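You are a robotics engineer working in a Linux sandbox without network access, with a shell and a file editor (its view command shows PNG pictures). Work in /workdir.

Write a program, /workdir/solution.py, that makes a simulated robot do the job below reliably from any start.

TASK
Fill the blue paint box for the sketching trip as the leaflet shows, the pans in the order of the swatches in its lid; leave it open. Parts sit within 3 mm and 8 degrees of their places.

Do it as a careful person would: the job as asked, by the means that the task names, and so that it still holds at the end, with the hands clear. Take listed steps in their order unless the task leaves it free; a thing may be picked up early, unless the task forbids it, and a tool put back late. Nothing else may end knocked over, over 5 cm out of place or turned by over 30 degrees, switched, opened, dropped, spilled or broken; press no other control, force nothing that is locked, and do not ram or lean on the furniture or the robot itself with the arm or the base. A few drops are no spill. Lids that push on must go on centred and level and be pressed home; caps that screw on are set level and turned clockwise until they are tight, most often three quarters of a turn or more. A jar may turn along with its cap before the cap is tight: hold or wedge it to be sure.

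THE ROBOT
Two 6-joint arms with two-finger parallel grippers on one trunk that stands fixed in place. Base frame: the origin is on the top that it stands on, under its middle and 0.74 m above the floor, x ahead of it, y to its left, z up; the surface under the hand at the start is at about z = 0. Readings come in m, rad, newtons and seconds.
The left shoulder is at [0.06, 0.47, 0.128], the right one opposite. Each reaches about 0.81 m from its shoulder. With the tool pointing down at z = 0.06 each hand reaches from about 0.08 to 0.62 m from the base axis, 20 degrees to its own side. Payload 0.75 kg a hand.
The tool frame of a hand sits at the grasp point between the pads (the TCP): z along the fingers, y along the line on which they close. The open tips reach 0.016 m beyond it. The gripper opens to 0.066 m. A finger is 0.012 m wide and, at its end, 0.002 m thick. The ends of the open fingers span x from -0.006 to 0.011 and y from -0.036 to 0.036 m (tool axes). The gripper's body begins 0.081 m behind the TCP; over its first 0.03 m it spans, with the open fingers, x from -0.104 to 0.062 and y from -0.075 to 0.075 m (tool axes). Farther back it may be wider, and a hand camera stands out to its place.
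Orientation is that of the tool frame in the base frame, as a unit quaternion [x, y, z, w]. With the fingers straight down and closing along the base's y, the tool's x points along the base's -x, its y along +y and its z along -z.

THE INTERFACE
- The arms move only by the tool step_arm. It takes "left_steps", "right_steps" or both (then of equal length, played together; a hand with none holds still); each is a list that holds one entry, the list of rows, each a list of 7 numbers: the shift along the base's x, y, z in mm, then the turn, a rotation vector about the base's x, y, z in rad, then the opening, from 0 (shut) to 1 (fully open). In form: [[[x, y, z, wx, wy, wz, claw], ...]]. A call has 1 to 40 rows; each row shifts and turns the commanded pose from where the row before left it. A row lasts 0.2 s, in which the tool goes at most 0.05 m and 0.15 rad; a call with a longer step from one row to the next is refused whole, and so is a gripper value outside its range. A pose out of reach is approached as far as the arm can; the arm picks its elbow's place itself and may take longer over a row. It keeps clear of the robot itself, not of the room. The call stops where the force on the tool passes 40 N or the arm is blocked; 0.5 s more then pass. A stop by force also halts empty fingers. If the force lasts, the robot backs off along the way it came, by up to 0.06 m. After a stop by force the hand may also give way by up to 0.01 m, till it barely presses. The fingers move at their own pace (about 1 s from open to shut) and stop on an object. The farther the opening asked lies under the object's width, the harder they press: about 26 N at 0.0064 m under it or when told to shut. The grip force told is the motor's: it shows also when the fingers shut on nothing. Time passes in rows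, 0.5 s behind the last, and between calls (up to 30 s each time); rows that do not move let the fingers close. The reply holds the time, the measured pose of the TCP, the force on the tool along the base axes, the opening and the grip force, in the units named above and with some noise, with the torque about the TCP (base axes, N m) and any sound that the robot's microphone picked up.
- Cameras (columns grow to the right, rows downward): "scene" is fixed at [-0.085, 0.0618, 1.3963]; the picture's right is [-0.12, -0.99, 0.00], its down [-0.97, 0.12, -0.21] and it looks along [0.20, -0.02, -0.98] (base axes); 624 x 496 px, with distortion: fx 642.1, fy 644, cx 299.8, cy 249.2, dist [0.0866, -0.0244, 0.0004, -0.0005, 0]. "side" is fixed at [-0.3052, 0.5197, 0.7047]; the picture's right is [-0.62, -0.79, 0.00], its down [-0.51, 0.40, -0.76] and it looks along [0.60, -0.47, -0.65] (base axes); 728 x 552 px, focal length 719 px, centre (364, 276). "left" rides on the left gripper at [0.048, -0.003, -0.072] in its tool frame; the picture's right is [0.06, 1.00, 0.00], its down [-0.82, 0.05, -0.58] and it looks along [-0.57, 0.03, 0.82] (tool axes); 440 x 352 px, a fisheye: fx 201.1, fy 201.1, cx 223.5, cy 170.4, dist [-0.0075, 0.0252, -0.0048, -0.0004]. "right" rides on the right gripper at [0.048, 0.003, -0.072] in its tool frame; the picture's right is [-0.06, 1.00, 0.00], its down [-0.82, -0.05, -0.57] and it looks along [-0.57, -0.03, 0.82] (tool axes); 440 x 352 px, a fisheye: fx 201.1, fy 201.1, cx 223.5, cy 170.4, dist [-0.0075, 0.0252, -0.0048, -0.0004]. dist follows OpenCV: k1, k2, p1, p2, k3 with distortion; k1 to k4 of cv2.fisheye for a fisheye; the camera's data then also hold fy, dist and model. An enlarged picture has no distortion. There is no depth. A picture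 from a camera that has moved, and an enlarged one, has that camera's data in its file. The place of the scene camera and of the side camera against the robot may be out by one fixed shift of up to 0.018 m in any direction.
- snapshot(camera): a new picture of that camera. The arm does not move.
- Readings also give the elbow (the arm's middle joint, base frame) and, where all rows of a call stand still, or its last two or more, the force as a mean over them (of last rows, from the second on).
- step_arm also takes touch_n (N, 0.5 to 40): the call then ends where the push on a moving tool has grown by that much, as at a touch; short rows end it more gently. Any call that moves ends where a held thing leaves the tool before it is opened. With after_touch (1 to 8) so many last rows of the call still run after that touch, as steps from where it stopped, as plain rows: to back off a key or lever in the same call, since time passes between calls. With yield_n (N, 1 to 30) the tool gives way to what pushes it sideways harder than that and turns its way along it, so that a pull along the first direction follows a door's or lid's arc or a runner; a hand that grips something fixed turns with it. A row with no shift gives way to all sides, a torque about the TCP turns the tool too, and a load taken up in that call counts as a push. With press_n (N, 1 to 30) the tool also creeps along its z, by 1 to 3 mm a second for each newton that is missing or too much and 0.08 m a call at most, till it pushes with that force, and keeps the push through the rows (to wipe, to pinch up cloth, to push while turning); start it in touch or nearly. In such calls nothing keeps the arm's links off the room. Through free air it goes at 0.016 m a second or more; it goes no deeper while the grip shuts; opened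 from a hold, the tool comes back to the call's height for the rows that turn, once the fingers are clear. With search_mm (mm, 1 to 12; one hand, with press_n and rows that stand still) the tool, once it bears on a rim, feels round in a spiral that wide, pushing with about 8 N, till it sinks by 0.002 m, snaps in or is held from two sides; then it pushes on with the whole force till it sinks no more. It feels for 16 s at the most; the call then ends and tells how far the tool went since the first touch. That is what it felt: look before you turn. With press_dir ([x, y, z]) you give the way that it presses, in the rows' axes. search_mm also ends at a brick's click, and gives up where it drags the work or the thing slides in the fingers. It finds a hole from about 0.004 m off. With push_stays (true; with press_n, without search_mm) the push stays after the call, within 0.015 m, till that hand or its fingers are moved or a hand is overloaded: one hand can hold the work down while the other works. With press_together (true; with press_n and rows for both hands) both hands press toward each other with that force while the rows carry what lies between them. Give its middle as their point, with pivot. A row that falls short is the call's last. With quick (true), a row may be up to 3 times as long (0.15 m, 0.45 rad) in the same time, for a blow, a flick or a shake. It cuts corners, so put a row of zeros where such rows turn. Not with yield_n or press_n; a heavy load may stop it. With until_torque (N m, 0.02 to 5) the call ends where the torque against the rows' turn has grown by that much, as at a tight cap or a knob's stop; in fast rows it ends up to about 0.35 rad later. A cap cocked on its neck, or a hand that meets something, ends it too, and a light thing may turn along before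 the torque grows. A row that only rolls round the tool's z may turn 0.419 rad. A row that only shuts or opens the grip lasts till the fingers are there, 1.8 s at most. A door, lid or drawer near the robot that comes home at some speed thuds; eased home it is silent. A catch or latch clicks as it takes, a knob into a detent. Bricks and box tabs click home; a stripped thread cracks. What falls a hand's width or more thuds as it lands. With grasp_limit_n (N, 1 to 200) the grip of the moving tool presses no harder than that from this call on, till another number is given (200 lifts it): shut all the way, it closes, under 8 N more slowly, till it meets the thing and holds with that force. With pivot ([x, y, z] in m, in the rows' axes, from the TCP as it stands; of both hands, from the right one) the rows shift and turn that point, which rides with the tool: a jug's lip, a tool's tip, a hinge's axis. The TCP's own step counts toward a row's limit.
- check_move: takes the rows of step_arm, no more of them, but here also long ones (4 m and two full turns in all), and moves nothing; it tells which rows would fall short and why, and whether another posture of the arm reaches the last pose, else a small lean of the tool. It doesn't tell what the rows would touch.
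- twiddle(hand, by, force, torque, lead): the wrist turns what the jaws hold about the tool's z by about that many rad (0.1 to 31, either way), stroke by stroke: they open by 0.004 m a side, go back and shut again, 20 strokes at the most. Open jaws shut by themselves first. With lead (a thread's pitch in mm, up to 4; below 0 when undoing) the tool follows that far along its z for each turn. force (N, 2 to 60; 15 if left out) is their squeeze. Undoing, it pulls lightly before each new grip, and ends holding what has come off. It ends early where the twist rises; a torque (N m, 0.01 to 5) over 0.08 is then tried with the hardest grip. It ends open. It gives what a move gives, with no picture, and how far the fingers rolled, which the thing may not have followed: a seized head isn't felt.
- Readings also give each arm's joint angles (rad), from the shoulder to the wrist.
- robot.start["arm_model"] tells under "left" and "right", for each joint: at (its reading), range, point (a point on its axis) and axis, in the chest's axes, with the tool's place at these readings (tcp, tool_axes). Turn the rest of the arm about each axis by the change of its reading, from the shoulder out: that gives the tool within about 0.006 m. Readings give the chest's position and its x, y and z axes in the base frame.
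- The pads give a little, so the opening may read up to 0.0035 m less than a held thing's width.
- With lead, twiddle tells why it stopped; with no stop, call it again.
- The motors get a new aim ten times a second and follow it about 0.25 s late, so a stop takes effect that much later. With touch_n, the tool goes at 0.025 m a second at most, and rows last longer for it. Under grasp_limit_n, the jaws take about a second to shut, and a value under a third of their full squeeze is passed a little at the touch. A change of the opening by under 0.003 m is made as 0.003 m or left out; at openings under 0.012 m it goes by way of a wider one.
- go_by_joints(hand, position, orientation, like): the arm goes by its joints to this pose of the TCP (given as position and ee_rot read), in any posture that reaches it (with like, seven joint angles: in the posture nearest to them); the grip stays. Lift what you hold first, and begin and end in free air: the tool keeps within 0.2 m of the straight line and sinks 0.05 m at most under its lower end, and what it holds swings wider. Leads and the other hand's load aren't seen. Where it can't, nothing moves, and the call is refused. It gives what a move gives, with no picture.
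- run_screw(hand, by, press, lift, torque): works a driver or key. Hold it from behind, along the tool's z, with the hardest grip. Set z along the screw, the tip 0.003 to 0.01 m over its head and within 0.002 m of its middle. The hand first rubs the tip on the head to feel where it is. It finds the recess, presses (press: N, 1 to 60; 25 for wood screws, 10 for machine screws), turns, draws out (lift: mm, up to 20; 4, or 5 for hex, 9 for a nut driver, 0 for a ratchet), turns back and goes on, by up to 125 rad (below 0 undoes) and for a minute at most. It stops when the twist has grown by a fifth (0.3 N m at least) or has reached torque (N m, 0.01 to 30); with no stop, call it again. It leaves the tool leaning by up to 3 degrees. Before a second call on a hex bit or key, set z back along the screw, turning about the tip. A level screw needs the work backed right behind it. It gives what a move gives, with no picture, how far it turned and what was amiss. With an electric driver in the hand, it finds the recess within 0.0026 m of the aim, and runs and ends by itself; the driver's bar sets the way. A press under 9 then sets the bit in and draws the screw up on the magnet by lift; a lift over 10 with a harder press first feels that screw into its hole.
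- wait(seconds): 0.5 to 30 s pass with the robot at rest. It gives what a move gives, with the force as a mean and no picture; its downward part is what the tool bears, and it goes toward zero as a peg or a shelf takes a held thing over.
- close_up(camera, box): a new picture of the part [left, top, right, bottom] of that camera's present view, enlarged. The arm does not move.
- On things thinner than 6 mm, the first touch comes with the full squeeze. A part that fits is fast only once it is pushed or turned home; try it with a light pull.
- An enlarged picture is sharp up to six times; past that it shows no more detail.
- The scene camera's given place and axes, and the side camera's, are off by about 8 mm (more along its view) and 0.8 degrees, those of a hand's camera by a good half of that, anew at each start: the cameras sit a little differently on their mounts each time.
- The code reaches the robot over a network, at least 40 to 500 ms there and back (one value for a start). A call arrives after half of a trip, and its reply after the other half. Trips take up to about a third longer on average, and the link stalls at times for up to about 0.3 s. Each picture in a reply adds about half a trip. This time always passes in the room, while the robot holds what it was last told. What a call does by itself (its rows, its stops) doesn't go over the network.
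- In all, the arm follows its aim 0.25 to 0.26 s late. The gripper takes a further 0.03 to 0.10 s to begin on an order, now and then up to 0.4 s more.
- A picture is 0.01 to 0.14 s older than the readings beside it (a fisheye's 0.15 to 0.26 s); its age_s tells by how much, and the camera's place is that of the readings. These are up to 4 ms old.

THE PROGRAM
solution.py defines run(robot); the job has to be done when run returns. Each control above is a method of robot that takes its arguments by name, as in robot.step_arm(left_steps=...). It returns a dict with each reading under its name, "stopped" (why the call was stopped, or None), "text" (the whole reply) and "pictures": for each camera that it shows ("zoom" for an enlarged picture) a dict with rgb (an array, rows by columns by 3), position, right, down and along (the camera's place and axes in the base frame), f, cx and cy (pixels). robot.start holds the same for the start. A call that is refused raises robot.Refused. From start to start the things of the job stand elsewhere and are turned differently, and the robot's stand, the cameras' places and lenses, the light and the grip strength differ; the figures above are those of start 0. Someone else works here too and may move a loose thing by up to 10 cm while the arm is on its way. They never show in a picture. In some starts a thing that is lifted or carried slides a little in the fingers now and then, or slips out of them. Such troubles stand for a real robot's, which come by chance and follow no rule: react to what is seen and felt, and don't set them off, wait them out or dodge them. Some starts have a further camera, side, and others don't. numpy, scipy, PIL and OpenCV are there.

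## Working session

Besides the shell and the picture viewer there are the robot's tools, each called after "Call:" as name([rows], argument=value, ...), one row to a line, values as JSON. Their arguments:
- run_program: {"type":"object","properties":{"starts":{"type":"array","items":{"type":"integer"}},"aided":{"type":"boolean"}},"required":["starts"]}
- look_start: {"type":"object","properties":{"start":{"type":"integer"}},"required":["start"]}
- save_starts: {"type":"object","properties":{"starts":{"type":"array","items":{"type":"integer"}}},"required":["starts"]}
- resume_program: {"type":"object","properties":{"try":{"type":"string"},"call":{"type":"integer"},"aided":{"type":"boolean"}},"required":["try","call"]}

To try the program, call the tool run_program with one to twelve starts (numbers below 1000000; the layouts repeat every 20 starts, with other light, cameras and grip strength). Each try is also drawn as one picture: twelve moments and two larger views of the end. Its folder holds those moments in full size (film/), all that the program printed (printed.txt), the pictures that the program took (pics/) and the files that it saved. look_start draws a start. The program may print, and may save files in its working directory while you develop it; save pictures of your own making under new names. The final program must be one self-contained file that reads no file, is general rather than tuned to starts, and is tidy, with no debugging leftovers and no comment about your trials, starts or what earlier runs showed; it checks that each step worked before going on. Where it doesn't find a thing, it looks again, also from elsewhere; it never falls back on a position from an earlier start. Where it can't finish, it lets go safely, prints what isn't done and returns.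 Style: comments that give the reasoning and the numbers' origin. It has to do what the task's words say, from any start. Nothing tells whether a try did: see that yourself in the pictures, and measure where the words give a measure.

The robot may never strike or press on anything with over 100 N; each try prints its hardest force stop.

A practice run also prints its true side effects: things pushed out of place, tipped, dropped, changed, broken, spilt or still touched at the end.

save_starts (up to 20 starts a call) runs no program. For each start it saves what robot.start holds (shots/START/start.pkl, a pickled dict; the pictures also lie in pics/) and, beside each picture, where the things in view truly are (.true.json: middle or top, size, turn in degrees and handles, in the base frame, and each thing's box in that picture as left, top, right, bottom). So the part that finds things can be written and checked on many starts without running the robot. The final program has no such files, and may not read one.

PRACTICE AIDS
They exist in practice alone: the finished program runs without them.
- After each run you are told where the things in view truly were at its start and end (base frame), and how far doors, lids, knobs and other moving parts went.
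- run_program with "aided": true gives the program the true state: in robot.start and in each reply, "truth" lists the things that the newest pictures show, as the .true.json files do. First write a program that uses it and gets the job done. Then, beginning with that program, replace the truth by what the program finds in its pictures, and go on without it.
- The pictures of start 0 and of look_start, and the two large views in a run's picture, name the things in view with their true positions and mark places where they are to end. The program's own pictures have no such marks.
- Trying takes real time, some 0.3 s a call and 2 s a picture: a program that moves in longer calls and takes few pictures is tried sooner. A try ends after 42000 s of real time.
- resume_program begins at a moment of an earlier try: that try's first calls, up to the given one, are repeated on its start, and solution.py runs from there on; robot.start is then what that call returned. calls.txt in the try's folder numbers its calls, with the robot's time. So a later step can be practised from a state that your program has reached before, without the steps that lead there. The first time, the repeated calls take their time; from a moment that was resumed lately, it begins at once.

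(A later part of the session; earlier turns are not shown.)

```bash
cd /workdir && ls -la . src dev && wc -l src/*.py
```

```text
.:
total 84
drwxr-xr-x  8 agent agent  4096 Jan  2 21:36 .
drwxr-xr-x 22 root  root   4096 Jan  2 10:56 ..
-rw-r--r--  1 agent agent   313 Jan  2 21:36 build.py
drwxr-xr-x  2 agent agent  4096 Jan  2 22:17 dev
drwxr-xr-x  2 agent agent  4096 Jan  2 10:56 pics
drwxr-xr-x 25 agent agent  4096 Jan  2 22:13 runs
drwxr-xr-x 22 agent agent  4096 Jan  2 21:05 shots
-rw-r--r--  1 agent agent 42228 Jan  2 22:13 solution.py
drwxr-xr-x  2 agent agent  4096 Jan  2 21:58 src
drwxr-xr-x  3 agent agent  4096 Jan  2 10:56 start0

dev:
total 12972
drwxr-xr-x 2 agent agent    4096 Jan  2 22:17 .
drwxr-xr-x 8 agent agent    4096 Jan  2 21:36 ..
-rw-r--r-- 1 agent agent    7764 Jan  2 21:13 a1.pkl
-rw-r--r-- 1 agent agent    1269 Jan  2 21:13 a1.py
-rw-r--r-- 1 agent agent    3731 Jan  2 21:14 a2.pkl
-rw-r--r-- 1 agent agent    1848 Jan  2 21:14 a2.py
-rw-r--r-- 1 agent agent    1270 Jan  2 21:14 a3.py
-rw-r--r-- 1 agent agent     653 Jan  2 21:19 a4.py
-rw-r--r-- 1 agent agent     707 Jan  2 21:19 a5.py
-rw-r--r-- 1 agent agent    1425 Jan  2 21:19 a6.py
-rw-r--r-- 1 agent agent    1508 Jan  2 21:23 a7.py
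-rw-r--r-- 1 agent agent     515 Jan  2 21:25 a8.py
-rw-r--r-- 1 agent agent    1770 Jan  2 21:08 base.py
-rw-r--r-- 1 agent agent    3246 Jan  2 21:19 boxfit0.py
-rw-r--r-- 1 agent agent     419 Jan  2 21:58 dbg.py
-rw-r--r-- 1 agent agent    2846 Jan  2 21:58 exp1.py
-rw-r--r-- 1 agent agent    1251 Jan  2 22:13 exp2.py
-rw-r--r-- 1 agent agent    1199 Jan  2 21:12 geo.py
-rw-r--r-- 1 agent agent    1011 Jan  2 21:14 kin.py
-rw-r--r-- 1 agent agent   40554 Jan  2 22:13 lib.py
-rw-r--r-- 1 agent agent  206852 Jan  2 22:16 m.png
-rw-r--r-- 1 agent agent 1272545 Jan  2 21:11 m2.png
-rw-r--r-- 1 agent agent     641 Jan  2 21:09 mont.py
-rw-r--r-- 1 agent agent  605200 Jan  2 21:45 mos17.png
-rw-r--r-- 1 agent agent  592940 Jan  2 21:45 mos6.png
-rw-r--r-- 1 agent agent    1144 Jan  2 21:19 plot.py
-rw-r--r-- 1 agent agent 1761504 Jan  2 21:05 sc0.png
-rw-r--r-- 1 agent agent 1817234 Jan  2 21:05 sc1.png
-rw-r--r-- 1 agent agent 1722290 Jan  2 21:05 sc2.png
-rw-r--r-- 1 agent agent 1928742 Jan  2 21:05 sc3.png
-rw-r--r-- 1 agent agent 1852740 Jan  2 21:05 sc4.png
-rw-r--r-- 1 agent agent    1344 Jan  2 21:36 t1.py
-rw-r--r-- 1 agent agent 1245118 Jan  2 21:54 t10.pkl
-rw-r--r-- 1 agent agent     912 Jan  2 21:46 t10.py
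-rw-r--r-- 1 agent agent    1079 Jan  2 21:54 t11.py
-rw-r--r-- 1 agent agent     812 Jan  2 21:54 t12.py
-rw-r--r-- 1 agent agent     786 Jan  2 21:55 t13.py
-rw-r--r-- 1 agent agent    1218 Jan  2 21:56 t14.py
-rw-r--r-- 1 agent agent     370 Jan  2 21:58 t15.py
-rw-r--r-- 1 agent agent     786 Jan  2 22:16 t16.py
-rw-r--r-- 1 agent agent    1415 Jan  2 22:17 t17.py
-rw-r--r-- 1 agent agent   45975 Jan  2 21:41 t2.pkl
-rw-r--r-- 1 agent agent    1778 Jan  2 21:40 t2.py
-rw-r--r-- 1 agent agent     387 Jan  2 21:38 t3.py
-rw-r--r-- 1 agent agent     880 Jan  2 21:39 t4.py
-rw-r--r-- 1 agent agent     436 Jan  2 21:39 t5.py
-rw-r--r-- 1 agent agent     657 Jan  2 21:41 t6.py
-rw-r--r-- 1 agent agent    1566 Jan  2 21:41 t7.py
-rw-r--r-- 1 agent agent     603 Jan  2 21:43 t8.py
-rw-r--r-- 1 agent agent    5446 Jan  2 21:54 t9.pkl
-rw-r--r-- 1 agent agent    1428 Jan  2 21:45 t9.py
-rw-r--r-- 1 agent agent    1386 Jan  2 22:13 viz.py

src:
total 64
drwxr-xr-x 2 agent agent 4096 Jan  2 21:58 .
drwxr-xr-x 8 agent agent 4096 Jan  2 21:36 ..
-rw-r--r-- 1 agent agent 1769 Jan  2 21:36 10_geometry.py
-rw-r--r-- 1 agent agent 9027 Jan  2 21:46 20_views.py
-rw-r--r-- 1 agent agent 3434 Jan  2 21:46 30_box.py
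-rw-r--r-- 1 agent agent 4999 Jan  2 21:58 40_kinematics.py
-rw-r--r-- 1 agent agent 5475 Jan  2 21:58 50_parts.py
-rw-r--r-- 1 agent agent 6839 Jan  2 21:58 60_arm.py
-rw-r--r-- 1 agent agent 2518 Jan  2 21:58 70_room.py
-rw-r--r-- 1 agent agent 6479 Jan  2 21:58 80_job.py
   73 src/10_geometry.py
  191 src/20_views.py
   65 src/30_box.py
  103 src/40_kinematics.py
  129 src/50_parts.py
  144 src/60_arm.py
   44 src/70_room.py
  123 src/80_job.py
  872 total
```

```bash
cd /workdir && cat src/00* src/10_geometry.py src/20_views.py src/30_box.py
```

```text
"""Fill the paint box as the leaflet shows."""
import cv2
import numpy as np
from scipy.ndimage import map_coordinates
from scipy.optimize import least_squares, linear_sum_assignment
from scipy.spatial.transform import Rotation

# ---------------------------------------------------------------------------
# Geometry. Lengths are in mm, angles in rad, poses are 4 x 4 matrices.
# ---------------------------------------------------------------------------

DEG = np.pi / 180
UP = np.array([0.0, 0.0, 1.0])


def pose(shift=(0, 0, 0), turn=(0, 0, 0)):
    """The pose with this origin and this rotation vector."""
    T = np.eye(4)
    T[:3, :3] = cv2.Rodrigues(np.array(turn, float))[0]
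    T[:3, 3] = shift
    return T


def flat(x, y, z, yaw):
    """The pose of a thing that stands upright."""
    return pose((x, y, z), (0, 0, yaw))


def inv(T):
    return np.linalg.inv(T)


def apply(T, points):
    return np.asarray(points, float) @ T[:3, :3].T + T[:3, 3]


def moved(T, shift):
    """T shifted along the world's axes."""
    return pose(shift) @ T


def turn_of(T):
    return Rotation.from_matrix(T[:3, :3]).as_rotvec()


def twist_of(T):
    """Shift and rotation vector of a pose as six numbers."""
    return np.r_[T[:3, 3], turn_of(T)]


def yaw_of(T):
    return np.arctan2(T[1, 0] - T[0, 1], T[0, 0] + T[1, 1])


def tilt_of(T):
    return np.arccos(np.clip(T[2, 2], -1, 1))


def wrap(angle, period=2 * np.pi):
    return (angle + period / 2) % period - period / 2


def norm(v):
    return np.linalg.norm(v, axis=-1)


def unit(v):
    return v / (norm(v)[..., None] + 1e-12)


def block_corners(x, y, z):
    """The eight corners of a cuboid, given by its three ranges."""
    return np.array([(a, b, c) for a in x for b in y for c in z], float)
# ---------------------------------------------------------------------------
# Pictures, and fitting the edges of a known shape to them.
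# ---------------------------------------------------------------------------

class View:
    """A picture together with its lens and the camera's pose in the world."""

    def __init__(self, picture, camera=None):
        self.rgb = np.asarray(picture["rgb"], np.float32)
        self.focal = np.array([picture["f"], picture.get("fy", picture["f"])])
        self.centre = np.array([picture["cx"], picture["cy"]])
        self.dist = picture.get("dist")
        self.fisheye = picture.get("model") == "fisheye"
        axes = np.array([picture[k] for k in ("right", "down", "along")], float).T
        self.told = pose(1000 * np.array(picture["position"]), Rotation.from_matrix(axes).as_rotvec())
        self.camera = self.told if camera is None else camera
        self.hidden = np.zeros(self.rgb.shape[:2], np.uint8)

    def project(self, points):
        """Pixels of world points; far outside the picture for points behind the lens."""
        p = (np.asarray(points, float) - self.camera[:3, 3]) @ self.camera[:3, :3]
        xy, z = p[..., :2], p[..., 2:]
        k = self.dist
        if self.fisheye:
            r = norm(xy)[..., None] + 1e-9
            a = np.arctan2(r, z)
            xy = xy / r * a * (1 + a**2 * (k[0] + a**2 * (k[1] + a**2 * (k[2] + a**2 * k[3]))))
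        else:
            xy = xy / np.maximum(z, 1.0)
            if k is not None:
                # The two tangential terms come to under a pixel and are left out.
                r2 = np.minimum(norm(xy)[..., None] ** 2, 1.0)
                xy = xy * (1 + r2 * (k[0] + r2 * (k[1] + r2 * k[4])))
        return np.where(z > 1.0, xy * self.focal + self.centre, -1e4)

    def sees(self, pixels):
        """Which pixels lie in the picture and are not known to be covered."""
        h, w = self.hidden.shape
        x, y = np.moveaxis(np.rint(pixels), -1, 0)
        inside = (x > 0) & (x < w - 1) & (y > 0) & (y < h - 1)
        return inside & (self.hidden[np.clip(y, 0, h - 1).astype(int), np.clip(x, 0, w - 1).astype(int)] == 0)

    def hide(self, points, margin=3):
        """Mark what lies behind the convex body with these corners as covered."""
        pixels = self.project(points)
        if np.abs(pixels).max() < 9e3:
            hull = cv2.convexHull(np.rint(pixels).astype(np.int32))
            cv2.fillConvexPoly(self.hidden, hull, 1)
            cv2.polylines(self.hidden, [hull], True, 1, 2 * margin)

    def colours(self, points):
        """The colours at those of the world points that can be seen."""
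        pixels = self.project(points)
        x, y = np.rint(pixels[self.sees(pixels)]).astype(int).T
        return self.rgb[y, x]

    def from_above(self, xs, ys, z):
        """The picture redrawn on the level plane z, at xs (columns) and ys (rows), and where it is seen."""
        x, y = np.meshgrid(xs, ys)
        pixels = self.project(np.stack([x, y, np.full(x.shape, z)], -1)).astype(np.float32)
        return cv2.remap(self.rgb, pixels, None, cv2.INTER_LINEAR), self.sees(pixels)


def rect_edges(centre, size, inset=1.5, spacing=2.5):
    """Edge samples round a level rectangle, as rows of point, direction and outward normal."""
    rows = []
    for axis in (0, 1):
        along, across = np.eye(3)[axis], np.eye(3)[1 - axis]
        half = size[axis] / 2 - inset
        for side in (-1, 1):
            for s in np.linspace(-half, half, max(3, int(size[axis] / spacing))):
                rows.append([centre + s * along + side * size[1 - axis] / 2 * across, along, side * across])
    return np.array(rows)


def ring_edges(centre, diameter, count=40):
    """The same round a level circle."""
    a = np.arange(count) * 2 * np.pi / count
    out = np.c_[np.cos(a), np.sin(a), 0 * a]
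    return np.stack([centre + out * diameter / 2, np.cross(UP, out), out], 1)


def inward(edges):
    """The same edges with their bright side inside."""
    return edges * np.array([1, 1, -1])[:, None]


def find_edges(view, image, T, edges, reach):
    """Look across each predicted edge for the nearest clear rise of `image`.

    `image` is scaled so that a rise of 1 is a clear edge. Gives the samples that
    found one, the pixels found, the directions across, the weights, and how
    many samples were in sight.
    """
    point = apply(T, edges[:, 0])
    pixel = view.project(point)
    along = unit(view.project(point + 0.3 * edges[:, 1] @ T[:3, :3].T) - pixel)
    across = along[:, ::-1] * (1, -1)
    side = ((view.project(point + 0.3 * edges[:, 2] @ T[:3, :3].T) - pixel) * across).sum(1)
    across *= np.sign(side)[:, None]
    steps = np.arange(-reach - 1.5, reach + 1.51, 0.5)
    path = pixel[:, None] + across[:, None] * steps[:, None]
    profile = np.mean([map_coordinates(image, np.moveaxis((path + d * along[:, None])[..., ::-1], -1, 0), order=1)
                       for d in (-1.5, 0, 1.5)], 0)
    seen = view.sees(path)
    rise = profile[:, 4:] - profile[:, :-4]
    before, here, after = rise[:, :-2], rise[:, 1:-1], rise[:, 2:]
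    steps = steps[3:-3]
    peak = (here >= before) & (here > after) & seen[:, :-6] & seen[:, 6:]
    # All clear edges count alike, so that the nearest one wins, not the strongest.
    strength = np.minimum(here, 1.0) * peak
    i, k = np.arange(len(edges)), np.argmax(strength * np.exp(-(steps / reach) ** 2), 1)
    a, b, c = before[i, k], here[i, k], after[i, k]
    offset = steps[k] + 0.25 * (a - c) / np.minimum(a - 2 * b + c, -1e-9)
    ok = strength[i, k] > 0.2
    found = pixel + across * offset[:, None]
    return edges[ok, 0], found[ok], across[ok], strength[i, k][ok], view.sees(pixel).sum()


class Fit:
    """A fitted pose, the share of the edge samples in sight that agree with it, and their number."""

    def __init__(self, T, share=0.0, count=0):
        self.pose, self.share, self.count = T, share, count


def fit_edges(sources, start, prior, spread, reaches):
    """Move a pose from `start` till the shape's edges lie on those in the pictures.

    sources: (view, image, edges) triples, where edges may be a function of view and pose.
    prior, spread: the expected pose and its six standard deviations in its own axes.
    reaches: the search width in pixels for each round, from wide to narrow.
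    """
    spread = np.asarray(spread, float)
    x = twist_of(inv(prior) @ start)
    nudges = np.diag([0.02] * 3 + [2e-4] * 3)

    def pose_at(v):
        return prior @ pose(v[:3], v[3:])

    for reach in reaches:
        T = pose_at(x)
        matches = [(view, *find_edges(view, image, T, edges(view, T) if callable(edges) else edges, reach))
                   for view, image, edges in sources]
        weight = np.concatenate([m[4] for m in matches])
        if len(weight) < 8:
            return Fit(start)

        def misses(v):
            return np.concatenate([((view.project(apply(pose_at(v), points)) - found) * across).sum(1)
                                   for view, points, found, across, _, _ in matches])

        miss = misses(x)
        slope = np.stack([(misses(x + d) - miss) / d.sum() for d in nudges], 1)
        step = np.zeros(6)
        # Reweighted least squares with a shrinking tolerance. Neighbouring samples err
        # together, so each counts as no better than a third of the search width.
        for tolerance in np.array([1, 0.7, 0.5, 0.35, 0.35, 0.35]) * reach:
            w = weight / (1 + ((miss + slope @ step) / tolerance) ** 2) ** 2 / (reach / 3) ** 2
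            step = -np.linalg.solve((slope.T * w) @ slope + np.diag(spread**-2), (slope.T * w) @ miss + x / spread**2)
        x = x + step
    count = int((np.abs(misses(x)) < max(0.8, 0.3 * reaches[-1])).sum())
    return Fit(pose_at(x), count / max(1, sum(m[5] for m in matches)), count)


def paleness(view):
    """The weakest colour channel: high on white, low on paint and in shade.

    A unit is 6 % of the brightest thing nearby, so light and exposure drop out.
    """
    pale = cv2.GaussianBlur(view.rgb, (0, 0), 0.7).min(2)
    return pale / cv2.GaussianBlur(cv2.dilate(pale, np.ones((41, 41))) + 20, (0, 0), 15) / 0.06


def best_match(layers, templates, angles):
    """Slide and turn templates over feature layers; the best summed response and its angle per pixel."""
    size = templates[0].shape[0]
    best = np.full(layers[0].shape, -np.inf, np.float32)
    best_angle = np.zeros(layers[0].shape, np.float32)
    for angle in angles:
        turn = cv2.getRotationMatrix2D(((size - 1) / 2,) * 2, -angle / DEG, 1)
        score = sum(cv2.filter2D(layer.astype(np.float32), -1, cv2.warpAffine(template, turn, (size, size)),
                                 borderType=cv2.BORDER_CONSTANT) for layer, template in zip(layers, templates))
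        best_angle[score > best] = angle
        best = np.maximum(best, score)
    return best, best_angle


def mean_of(mask):
    """The template that takes the mean over a mask."""
    return mask / mask.sum()
# ---------------------------------------------------------------------------
# The paint box. Its frame lies in the middle of the white insert's top, with x
# along the hinge to the right and y toward the hinge. The sizes were measured
# in enlarged pictures.
# ---------------------------------------------------------------------------

BOX_TOP = 16.0
INSERT_SIZE = (214.0, 144.0)
CARD_CENTRE, CARD_SIZE = np.array([0.0, 153.0, -13.0]), (190.0, 120.0)
BOX_OUTLINE = ((-110.0, 110.0), (-75.0, 228.0))       # with the open lid
SWATCHES = [(-74.3 + 29.7 * i, y, CARD_CENTRE[2]) for y in (179.5, 127.0) for i in range(6)]
PAN_POCKETS = [(-90.0 + 24 * i, y) for y in (50.0, 2.0) for i in range(6)]
CUP_POCKETS = [(80.0, 48.0), (80.0, 4.0)]
BLOCK_POCKET, ERASER_POCKET = (54.0, -48.0), (89.0, -48.0)
PEN_POCKET, BRUSH_POCKET = (-37.0, -34.0), (-37.0, -58.0)

# Every pocket is darker than the top round it; the insert and the card are lighter than their frames.
INSERT_RIM = rect_edges(np.zeros(3), INSERT_SIZE)
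BLUE_FRAMES = np.vstack([INSERT_RIM, rect_edges(CARD_CENTRE, CARD_SIZE)])
INSERT_EDGES = np.vstack(
    [rect_edges(np.r_[p, 0], (20.0, 31.0)) for p in PAN_POCKETS]
    + [ring_edges(np.r_[p, 0], 37.2) for p in CUP_POCKETS]
    + [rect_edges(np.r_[BLOCK_POCKET, 0], (23.4, 41.4)), rect_edges(np.r_[ERASER_POCKET, 0], (19.4, 37.4))]
    + [rect_edges(np.r_[p, 0], (132.3, 11.6)) for p in (PEN_POCKET, BRUSH_POCKET)]
    + [inward(INSERT_RIM)])


def blueness(rgb):
    """Near 1 on the box's blue and 0 on white, wood and black, whatever the exposure."""
    r, _, b = np.moveaxis(cv2.GaussianBlur(rgb, (0, 0), 0.7), -1, 0)
    return np.clip((b - r - 6) / (b + r + 30) / 0.2, 0, 1)


def search_box(view, xs, ys):
    """The box's rough pose: a blue frame with a pale card in it, next to a pale insert on darker wood."""
    cell = xs[1] - xs[0]
    rgb, seen = view.from_above(xs, ys, BOX_TOP)
    pale = np.clip(np.log((rgb.min(2) + 1) / np.median(rgb.min(2)[seen] + 1)) / 0.4, 0, 1)
    grid = np.arange(-int(270 / cell), int(270 / cell) + 1) * cell
    x, y = np.meshgrid(grid, grid)

    def within(centre, size, margin=0):
        return 1.0 * ((abs(x - centre[0]) < size[0] / 2 + margin) & (abs(y - centre[1]) < size[1] / 2 + margin))

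    insert, card = within((0, 0), INSERT_SIZE), within(CARD_CENTRE, CARD_SIZE)
    lid_frame = within(CARD_CENTRE, CARD_SIZE, 15) - card
    surround = within((0, 0), INSERT_SIZE, 20) - insert
    templates = [mean_of(lid_frame) - mean_of(card), (mean_of(insert) - mean_of(surround) + mean_of(card)) / 2]
    score, angle = best_match([blueness(rgb) * seen, pale * seen], templates, np.arange(0, 360, 3) * DEG)
    i, j = np.unravel_index(np.argmax(score), score.shape)
    return flat(xs[j], ys[i], BOX_TOP, angle[i, j])


def rough_box(view, guess, spread, reaches):
    """The box's pose to about a pixel, in a picture that shows most of it.

    The pockets repeat every 24 mm, so the blue frames, which don't, come first. A wide
    search can stray, so narrower ones are tried too, and the pockets decide.
    """
    frames, pockets = [(view, 2 * blueness(view.rgb), BLUE_FRAMES)], [(view, paleness(view), INSERT_EDGES)]
    fits = []
    for first in range(len(reaches)):
        start = fit_edges(frames, guess, guess, spread, reaches[first:]).pose
        fits.append(fit_edges(pockets, start, guess, spread, (3, 2, 1.5)))
    return max(fits, key=lambda fit: fit.count)cat: 'src/00*': No such file or directory
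```

```bash
cd /workdir && cat src/40_kinematics.py src/50_parts.py src/60_arm.py
```

```text
# ---------------------------------------------------------------------------
# The arms' kinematics, from the arm model in robot.start.
# ---------------------------------------------------------------------------

UPPER_ARM, FOREARM, HAND = np.array([60.0, 0.0, 300.0]), 300.0, 199.7
UPPER_LENGTH, UPPER_BEND = np.hypot(60, 300), np.arctan2(60, 300)
JOINT_RANGE = np.array([(-3.05, 3.05), (-1.815, 1.222), (0.035, 3.107), (-3.05, 3.05), (-1.83, 2.2), (-3.05, 3.05)])
DOWN = pose(turn=(0, np.pi, 0))       # fingers down, closing along the world's y
TIP = pose((3.3, 0.0, 16.0))          # the middle between the fingertips, which are 10 mm wide


def turn_y(a):
    c, s = np.cos(a), np.sin(a)
    return np.array([[c, 0, s], [0, 1, 0], [-s, 0, c]])


def turn_z(a):
    c, s = np.cos(a), np.sin(a)
    return np.array([[c, -s, 0], [s, c, 0], [0, 0, 1]])


def tool_pose(tip, yaw=0.0, lean=0.0):
    """The tool with its fingertips at this point, turned by yaw and leaning about its closing line."""
    return flat(*tip, yaw) @ DOWN @ pose(turn=(0, lean, 0)) @ inv(TIP)


class Kinematics:
    """One arm: the ideal chain that the readings follow, and the errors that the real one has.

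    The errors are six joint offsets, three sags (shoulder, elbow and wrist give way with
    the load on them), the shoulder's place in the world, and the hand camera's place and
    turn on its mount.
    """

    ERROR_SPREAD = np.r_[[0.03, 0.02, 0.02, 0.05, 0.05, 0.05], [0.02] * 3, [25, 25, 1], [0.4] * 3, [0.008] * 3]

    def __init__(self, side, mount):
        self.sign = -1 if side == "left" else 1       # the left arm's roll joints count the other way
        self.shoulder = np.array([60.0, -470.0 * self.sign, 128.0])
        self.told_mount = mount                       # the camera on the tool, as the pictures state it
        self.seen_mount = mount                       # and as the fingertips in its picture show it
        self.errors = np.zeros(18)

    def forward(self, q):
        s, T = self.sign, np.eye(4)
        waist = turn_z(s * q[0])
        forearm = waist @ turn_y(q[1] + q[2])
        T[:3, :3] = forearm @ turn_z(s * q[3]) @ turn_y(q[4]) @ turn_z(s * q[5])
        T[:3, 3] = self.shoulder + waist @ turn_y(q[1]) @ UPPER_ARM + FOREARM * forearm[:, 2] + HAND * T[:3, 2]
        return T

    def inverse(self, T):
        """Joint angles with the elbow up; out of reach, the elbow's angle is that of a straight arm."""
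        s = self.sign
        wrist = T[:3, 3] - HAND * T[:3, 2] - self.shoulder
        azimuth = np.arctan2(wrist[1], wrist[0])
        cosine = (wrist @ wrist - UPPER_LENGTH**2 - FOREARM**2) / (2 * UPPER_LENGTH * FOREARM)
        bend = np.arccos(np.clip(cosine, -1, 1))
        upper = (np.arctan2(np.hypot(wrist[0], wrist[1]), wrist[2])
                 - np.arctan2(FOREARM * np.sin(bend), UPPER_LENGTH + FOREARM * np.cos(bend)))
        M = (turn_z(azimuth) @ turn_y(upper + bend)).T @ T[:3, :3]
        return np.array([s * azimuth, upper - UPPER_BEND, bend + UPPER_BEND, s * np.arctan2(M[1, 2], M[0, 2]),
                         np.arccos(np.clip(M[2, 2], -1, 1)), s * np.arctan2(M[2, 1], -M[2, 0])])

    @staticmethod
    def load(q):
        """The weight's moment about shoulder, elbow and wrist, up to a factor (m of lever)."""
        wrist = 0.05 * np.sin(q[1] + q[2] + q[4])
        elbow = wrist + 0.21 * np.sin(q[1] + q[2])
        return np.array([elbow + 0.306 * np.sin(q[1] + UPPER_BEND), elbow, wrist])

    def offsets(self, q, errors):
        offsets = errors[:6].copy()
        offsets[[1, 2, 4]] += errors[6:9] * self.load(q)
        return offsets

    def true_tool(self, q, errors=None):
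        """Where the tool really is at these joint readings."""
        errors = self.errors if errors is None else errors
        return moved(self.forward(q + self.offsets(q, errors)), errors[9:12])

    def readings_for(self, T):
        """The joint readings at which the tool really is at T."""
        q = self.inverse(moved(T, -self.errors[9:12]))
        return q - self.offsets(q - self.offsets(q, self.errors), self.errors)

    def mount(self, errors=None):
        errors = self.errors if errors is None else errors
        return TIP @ pose(errors[12:15], errors[15:]) @ inv(TIP) @ self.seen_mount

    def calibrate(self, sightings):
        """Fit the errors to pairs of joint readings and true camera poses; gives the misfits in mm."""
        def misfits(errors):
            mount = self.mount(errors)
            # Compared at the tool, where it matters. 0.1 degree weighs as much as 0.4 mm.
            return np.array([twist_of(inv(camera @ inv(mount)) @ self.true_tool(q, errors))
                             for q, camera in sightings]) * ([1] * 3 + [230] * 3)

        def residuals(x):
            return np.r_[misfits(x * self.ERROR_SPREAD).ravel() / 0.4, x]

        self.errors = least_squares(residuals, self.errors / self.ERROR_SPREAD).x * self.ERROR_SPREAD
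        return norm(misfits(self.errors))
# ---------------------------------------------------------------------------
# The parts. A part's frame lies in the middle of its underside and has the
# box's axes once the part is in its place.
# ---------------------------------------------------------------------------

WOOD = np.array([185.0, 142.0, 97.0])       # the table; pictures are balanced so that it has this colour


def wood_colour(rgb, fallback=WOOD):
    """The table's colour among these pixels."""
    r, g, b = rgb.reshape(-1, 3).T + 1.0
    woody = (g / r > 0.6) & (g / r < 0.92) & (b / g > 0.45) & (b / g < 0.9) & (r > 50)
    return np.median(rgb.reshape(-1, 3)[woody], 0) if woody.sum() > 300 else fallback


def tint(rgb):
    """Two numbers for hue and saturation, and a small one for brightness, which shade changes."""
    r, g, b = np.moveaxis(np.asarray(rgb, np.float32), -1, 0)
    total = r + g + b + 40
    return np.stack([(r - 2 * g + b) / total, (r - b) / total, 0.15 * np.log(total)], -1)


def likeness(rgb, colour, other=WOOD):
    """1 where the picture has this colour, falling to 0 where it is as far from it as the other one."""
    return np.clip(1 - norm(tint(rgb) - tint(colour)) / norm(tint(other) - tint(colour)), 0, 1)


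class Shape:
    """What a kind of part looks like."""

    name, size, colour = "", None, None
    period = np.pi      # it looks the same when turned by this
    least_score = 0.3
    cell = 1.6          # mm per pixel of the top view in which it is sought

    def distance(self, x, y):
        """Distance from the outline as seen from above, below zero inside."""
        return np.maximum(abs(x) - self.size[0] / 2, abs(y) - self.size[1] / 2)

    def pattern(self, rgb, x, y):
        """Feature layers of a top view, and their templates: by default a patch of one colour."""
        d = self.distance(x, y)
        return [likeness(rgb, self.colour)], [mean_of(d < -1) - mean_of((d > 2) & (d < 9))]

    def seen_height(self):
        return self.size[2]


class Pan(Shape):
    name, size, least_score, cell = "pan", (19.0, 30.0, 12.0), 0.3, 0.8

    def pattern(self, rgb, x, y):
        # Whatever the paint, a thin white rim runs round it.
        pale = np.log(rgb.min(2) + 30)
        ridge = np.minimum(cv2.morphologyEx(pale, cv2.MORPH_TOPHAT, np.ones((5, 5))), 0.3) / 0.3
        d = self.distance(x, y) + 0.5
        return [ridge], [mean_of(abs(d) < 0.6) - mean_of((abs(d) > 2) & (abs(d) < 5))]


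class Cup(Shape):
    name, size, colour, period, cell = "cup", (36.0, 36.0, 22.0), (125, 127, 125), 0.0, 0.8

    def distance(self, x, y):
        return np.hypot(x, y) - self.size[0] / 2

    def pattern(self, rgb, x, y):
        # A grey disc with a light rim.
        d = self.distance(x, y)
        pale = np.log(rgb.min(2) + 30)
        ridge = np.minimum(cv2.morphologyEx(pale, cv2.MORPH_TOPHAT, np.ones((7, 7))), 0.2) / 0.2
        return ([likeness(rgb, self.colour), ridge],
                [(mean_of(d < -1) - mean_of((d > 4) & (d < 12))) / 2,
                 (mean_of(abs(d + 1) < 0.8) - mean_of(abs(abs(d + 1) - 4) < 1.5)) / 2])


class Block(Shape):
    name, size, colour = "blotting block", (22.0, 40.0, 20.0), (232, 190, 50)


class Eraser(Shape):
    name, size, colour = "eraser", (18.0, 36.0, 12.0), (235, 140, 125)


class Pen(Shape):
    name, size, colour, period = "pen", (128.5, 10.0, 10.0), (42, 40, 38), 2 * np.pi
    mark_colour, mark_span = (230, 115, 30), (23.0, 28.0)

    def seen_height(self):
        return 20.0

    def pattern(self, rgb, x, y):
        # A thin bar, with a mark of another colour that tells its ends apart.
        bar = self.distance(x, y) < -1.5
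        mark = bar & (x > self.mark_span[0]) & (x < self.mark_span[1])
        body = bar & ~mark
        flanks = (abs(abs(y) - 11) < 3.5) & (abs(x) < self.size[0] / 2)
        beyond = (abs(abs(x) - self.size[0] / 2 - 7) < 5) & (abs(y) < 4)
        return ([likeness(rgb, self.colour), likeness(rgb, self.mark_colour)],
                [0.85 * mean_of(body) - 0.7 * mean_of(flanks) - 0.15 * mean_of(beyond),
                 0.15 * (mean_of(mark) - mean_of(body))])


class Brush(Pen):
    name, colour = "brush", (45, 95, 62)
    mark_colour, mark_span = (165, 122, 38), (2.4, 65.0)


def spot(view, shapes, centre, radius):
    """Candidates for these shapes round a point of the table, as (score, shape, pose, colour)."""
    found = []
    for shape in shapes:
        cell = shape.cell
        xs, ys = (np.arange(c - radius, c + radius, cell) for c in centre[:2])
        rgb, seen = view.from_above(xs, ys, shape.seen_height())
        if not seen.any():
            continue
        rgb = rgb * (WOOD / wood_colour(rgb[seen][::7])).astype(np.float32)
        rgb[~seen] = WOOD
        span = np.hypot(*shape.size[:2])
        half = int((span / 2 + 14) / cell)
        x, y = np.meshgrid(*[np.arange(-half, half + 1) * cell] * 2)
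        # From one angle to the next, the far corner moves by two cells.
        score, angle = best_match(*shape.pattern(rgb, x, y), np.arange(0, shape.period + 1e-6, 4 * cell / span))
        peaks = (score == cv2.dilate(score, np.ones((half, half)))) & (score > shape.least_score) & seen
        for i, j in zip(*np.nonzero(peaks)):
            colour = np.median(rgb[max(i - 6, 0):i + 7, max(j - 6, 0):j + 7].reshape(-1, 3), 0)
            T = flat(xs[j], ys[i], shape.seen_height() - shape.size[2], angle[i, j])
            found.append((score[i, j], shape, T, colour))
    return found
# ---------------------------------------------------------------------------
# Moving one arm, and looking with its camera.
# ---------------------------------------------------------------------------

FULL_OPENING = 66.0
FAST, SLOW = 40.0, 8.0       # mm per row of 0.2 s


class Trouble(Exception):
    """A step didn't work out; the caller decides how to go on."""


def finger_corners(opening, side):
    """A hull round one finger in the tool's frame: a wedge from the tip back to the rail."""
    sections = ((16, (-2, 9), 2.5), (-6, (-6, 13), 16), (-30, (-11, 18), 36), (-62, (-18, 24), 36))
    return np.array([(x, side * (opening / 2 + y), z) for z, xs, thick in sections for x in xs for y in (0, thick)])


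def fingertip_edges(opening):
    """The outline of the fingers' inner faces toward the tip, where the camera sees past them."""
    end, flank = np.array([1.0, 0, 0]), unit(np.array([-0.178, 0, -1.0]))
    rows = []
    for y in (-opening / 2, opening / 2):
        corner = np.array([-1.7, y, 16.0])
        rows += [[corner + s * end, end, UP] for s in np.linspace(1, 9, 12)]
        rows += [[corner + s * flank, flank, -end] for s in np.linspace(2, 30, 20)]
    return np.array(rows)


class Arm:
    """The joints are soft and stick: each follows its command only beyond a dead band.

    So every move starts from the readings, and where a joint turns round, the command
    first crosses that band.
    """

    def __init__(self, robot, side):
        self.robot, self.side, self.reply = robot, side, robot.start
        self.lens = View(robot.start["pictures"][side])
        self.kin = Kinematics(side, inv(self.read_pose()) @ self.lens.told)
        self.way = np.zeros(6)              # the direction in which each joint last moved
        self.asked_opening = FULL_OPENING

    def read_pose(self):
        return pose(1000 * np.array(self.reply[self.side + "_position"]),
                    Rotation.from_quat(self.reply[self.side + "_ee_rot"]).as_rotvec())

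    def joints(self):
        return self.kin.inverse(self.read_pose())

    def tool(self):
        return self.kin.true_tool(self.joints())

    def opening(self):
        return 1000 * self.reply[self.side + "_gripper_width"]

    def command_for(self, q, way):
        """The command under which the joints come to rest at q, having moved in these directions.

        The bands are a little under the measured ones, so that a correction never overshoots.
        The shoulder's grows with its load, and gravity shifts it by about its own half width.
        """
        band = np.array([0.003, 0.003 + 0.022 * abs(self.kin.load(q)[0]), 0.0035, 0.002, 0.002, 0.002])
        return self.kin.forward(q + (way - np.eye(6)[1]) * band)

    def between(self, q0, q1, step):
        """Joint angles along the straight line, turning as the joints would, so that none passes its end."""
        p0, p1 = self.kin.forward(q0)[:3, 3], self.kin.forward(q1)[:3, 3]
        count = int(max(norm(p1 - p0) / step, abs(q1 - q0).max() / (step / 300))) + 1
        path = []
        for s in np.arange(1, count) / count:
            T = self.kin.forward(q0 + s * (q1 - q0))
            T[:3, 3] = p0 + s * (p1 - p0)
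            path.append(self.kin.inverse(T))
        return path + [q1]

    def send(self, rows, **options):
        rows = [[*map(float, row), self.asked_opening / FULL_OPENING] for row in rows]
        for first in range(0, len(rows), 40):
            self.reply = self.robot.step_arm(**{self.side + "_steps": [rows[first:first + 40]]}, **options)
            if self.reply["stopped"]:
                raise Trouble(f"the {self.side} arm was stopped: {self.reply['stopped']}")

    def move(self, *legs):
        """Take the true tool through poses, each given with its speed."""
        q = self.joints()
        command, rows = self.command_for(q, self.way), []
        for T, step in legs:
            for q_next in self.between(q, self.kin.readings_for(T), step):
                self.way = np.where(abs(q_next - q) > 5e-4, np.sign(q_next - q), self.way)
                q, before, command = q_next, command, self.command_for(q_next, self.way)
                row = np.r_[command[:3, 3] - before[:3, 3], turn_of(command @ inv(before))]
                pieces = int(max(norm(row[:3]) / 49, norm(row[3:]) / 0.148)) + 1
                rows += [row / pieces] * pieces
            if step > SLOW:
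                rows.append(np.zeros(6))       # or the lagging arm would cut the corner
        self.send(rows)

    def settle(self, T, tolerance, point=TIP[:3, 3], tries=4):
        """Correct till this point of the tool is within the tolerance of where T has it."""
        for _ in range(tries):
            error = twist_of(inv(T) @ self.tool())
            if norm(apply(self.tool(), point) - apply(T, point)) < tolerance and norm(error[3:]) < tolerance / 60:
                return
            self.move((T, SLOW))

    def open_to(self, opening):
        self.asked_opening = min(opening, FULL_OPENING)
        self.send([np.zeros(6)])

    def grip(self, force):
        self.asked_opening = 0.0
        self.send([np.zeros(6)] * 2, grasp_limit_n=force)

    def look(self, points=None, margin=6):
        """The hand camera's whole picture, or the part of it round these world points, enlarged."""
        if points is None:
            picture = self.robot.snapshot(camera=self.side)["pictures"][self.side]
        else:
            self.lens.camera = self.tool() @ self.kin.mount()
            # Enlarged pictures have a plain lens, which stretches too much beyond this range.
            pixels = np.clip(self.lens.project(points), (90, 15), (355, 260))
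            box = np.r_[pixels.min(0) - margin, pixels.max(0) + margin]
            picture = self.robot.close_up(camera=self.side, box=box.tolist())["pictures"]["zoom"]
        view = View(picture)
        view.joints = self.kin.inverse(view.told @ inv(self.kin.told_mount))
        view.tool = self.kin.true_tool(view.joints)
        view.camera = view.tool @ self.kin.mount()
        for side in (-1, 1):
            view.hide(apply(view.tool, finger_corners(self.opening(), side)))
        return view

    def find_fingertips(self):
        """Learn where the camera sits from where the open fingers are in its picture."""
        edges = fingertip_edges(self.opening())
        view = self.look(apply(self.tool(), edges[:, 0]), margin=22)
        view.hidden[:] = 0
        light = cv2.GaussianBlur(view.rgb, (0, 0), 0.8).max(2)
        black = np.percentile(light, 8) + 10
        image = np.clip(light / black, 1.2, 2.4) / 0.4
        fit = fit_edges([(view, image, edges)], view.tool, view.tool, [6, 4, 8] + [1e-4] * 3, (40, 25, 12, 6, 3, 2))
        if fit.share > 0.6:
            self.kin.seen_mount = inv(fit.pose) @ view.camera
        return fit.share > 0.6
```

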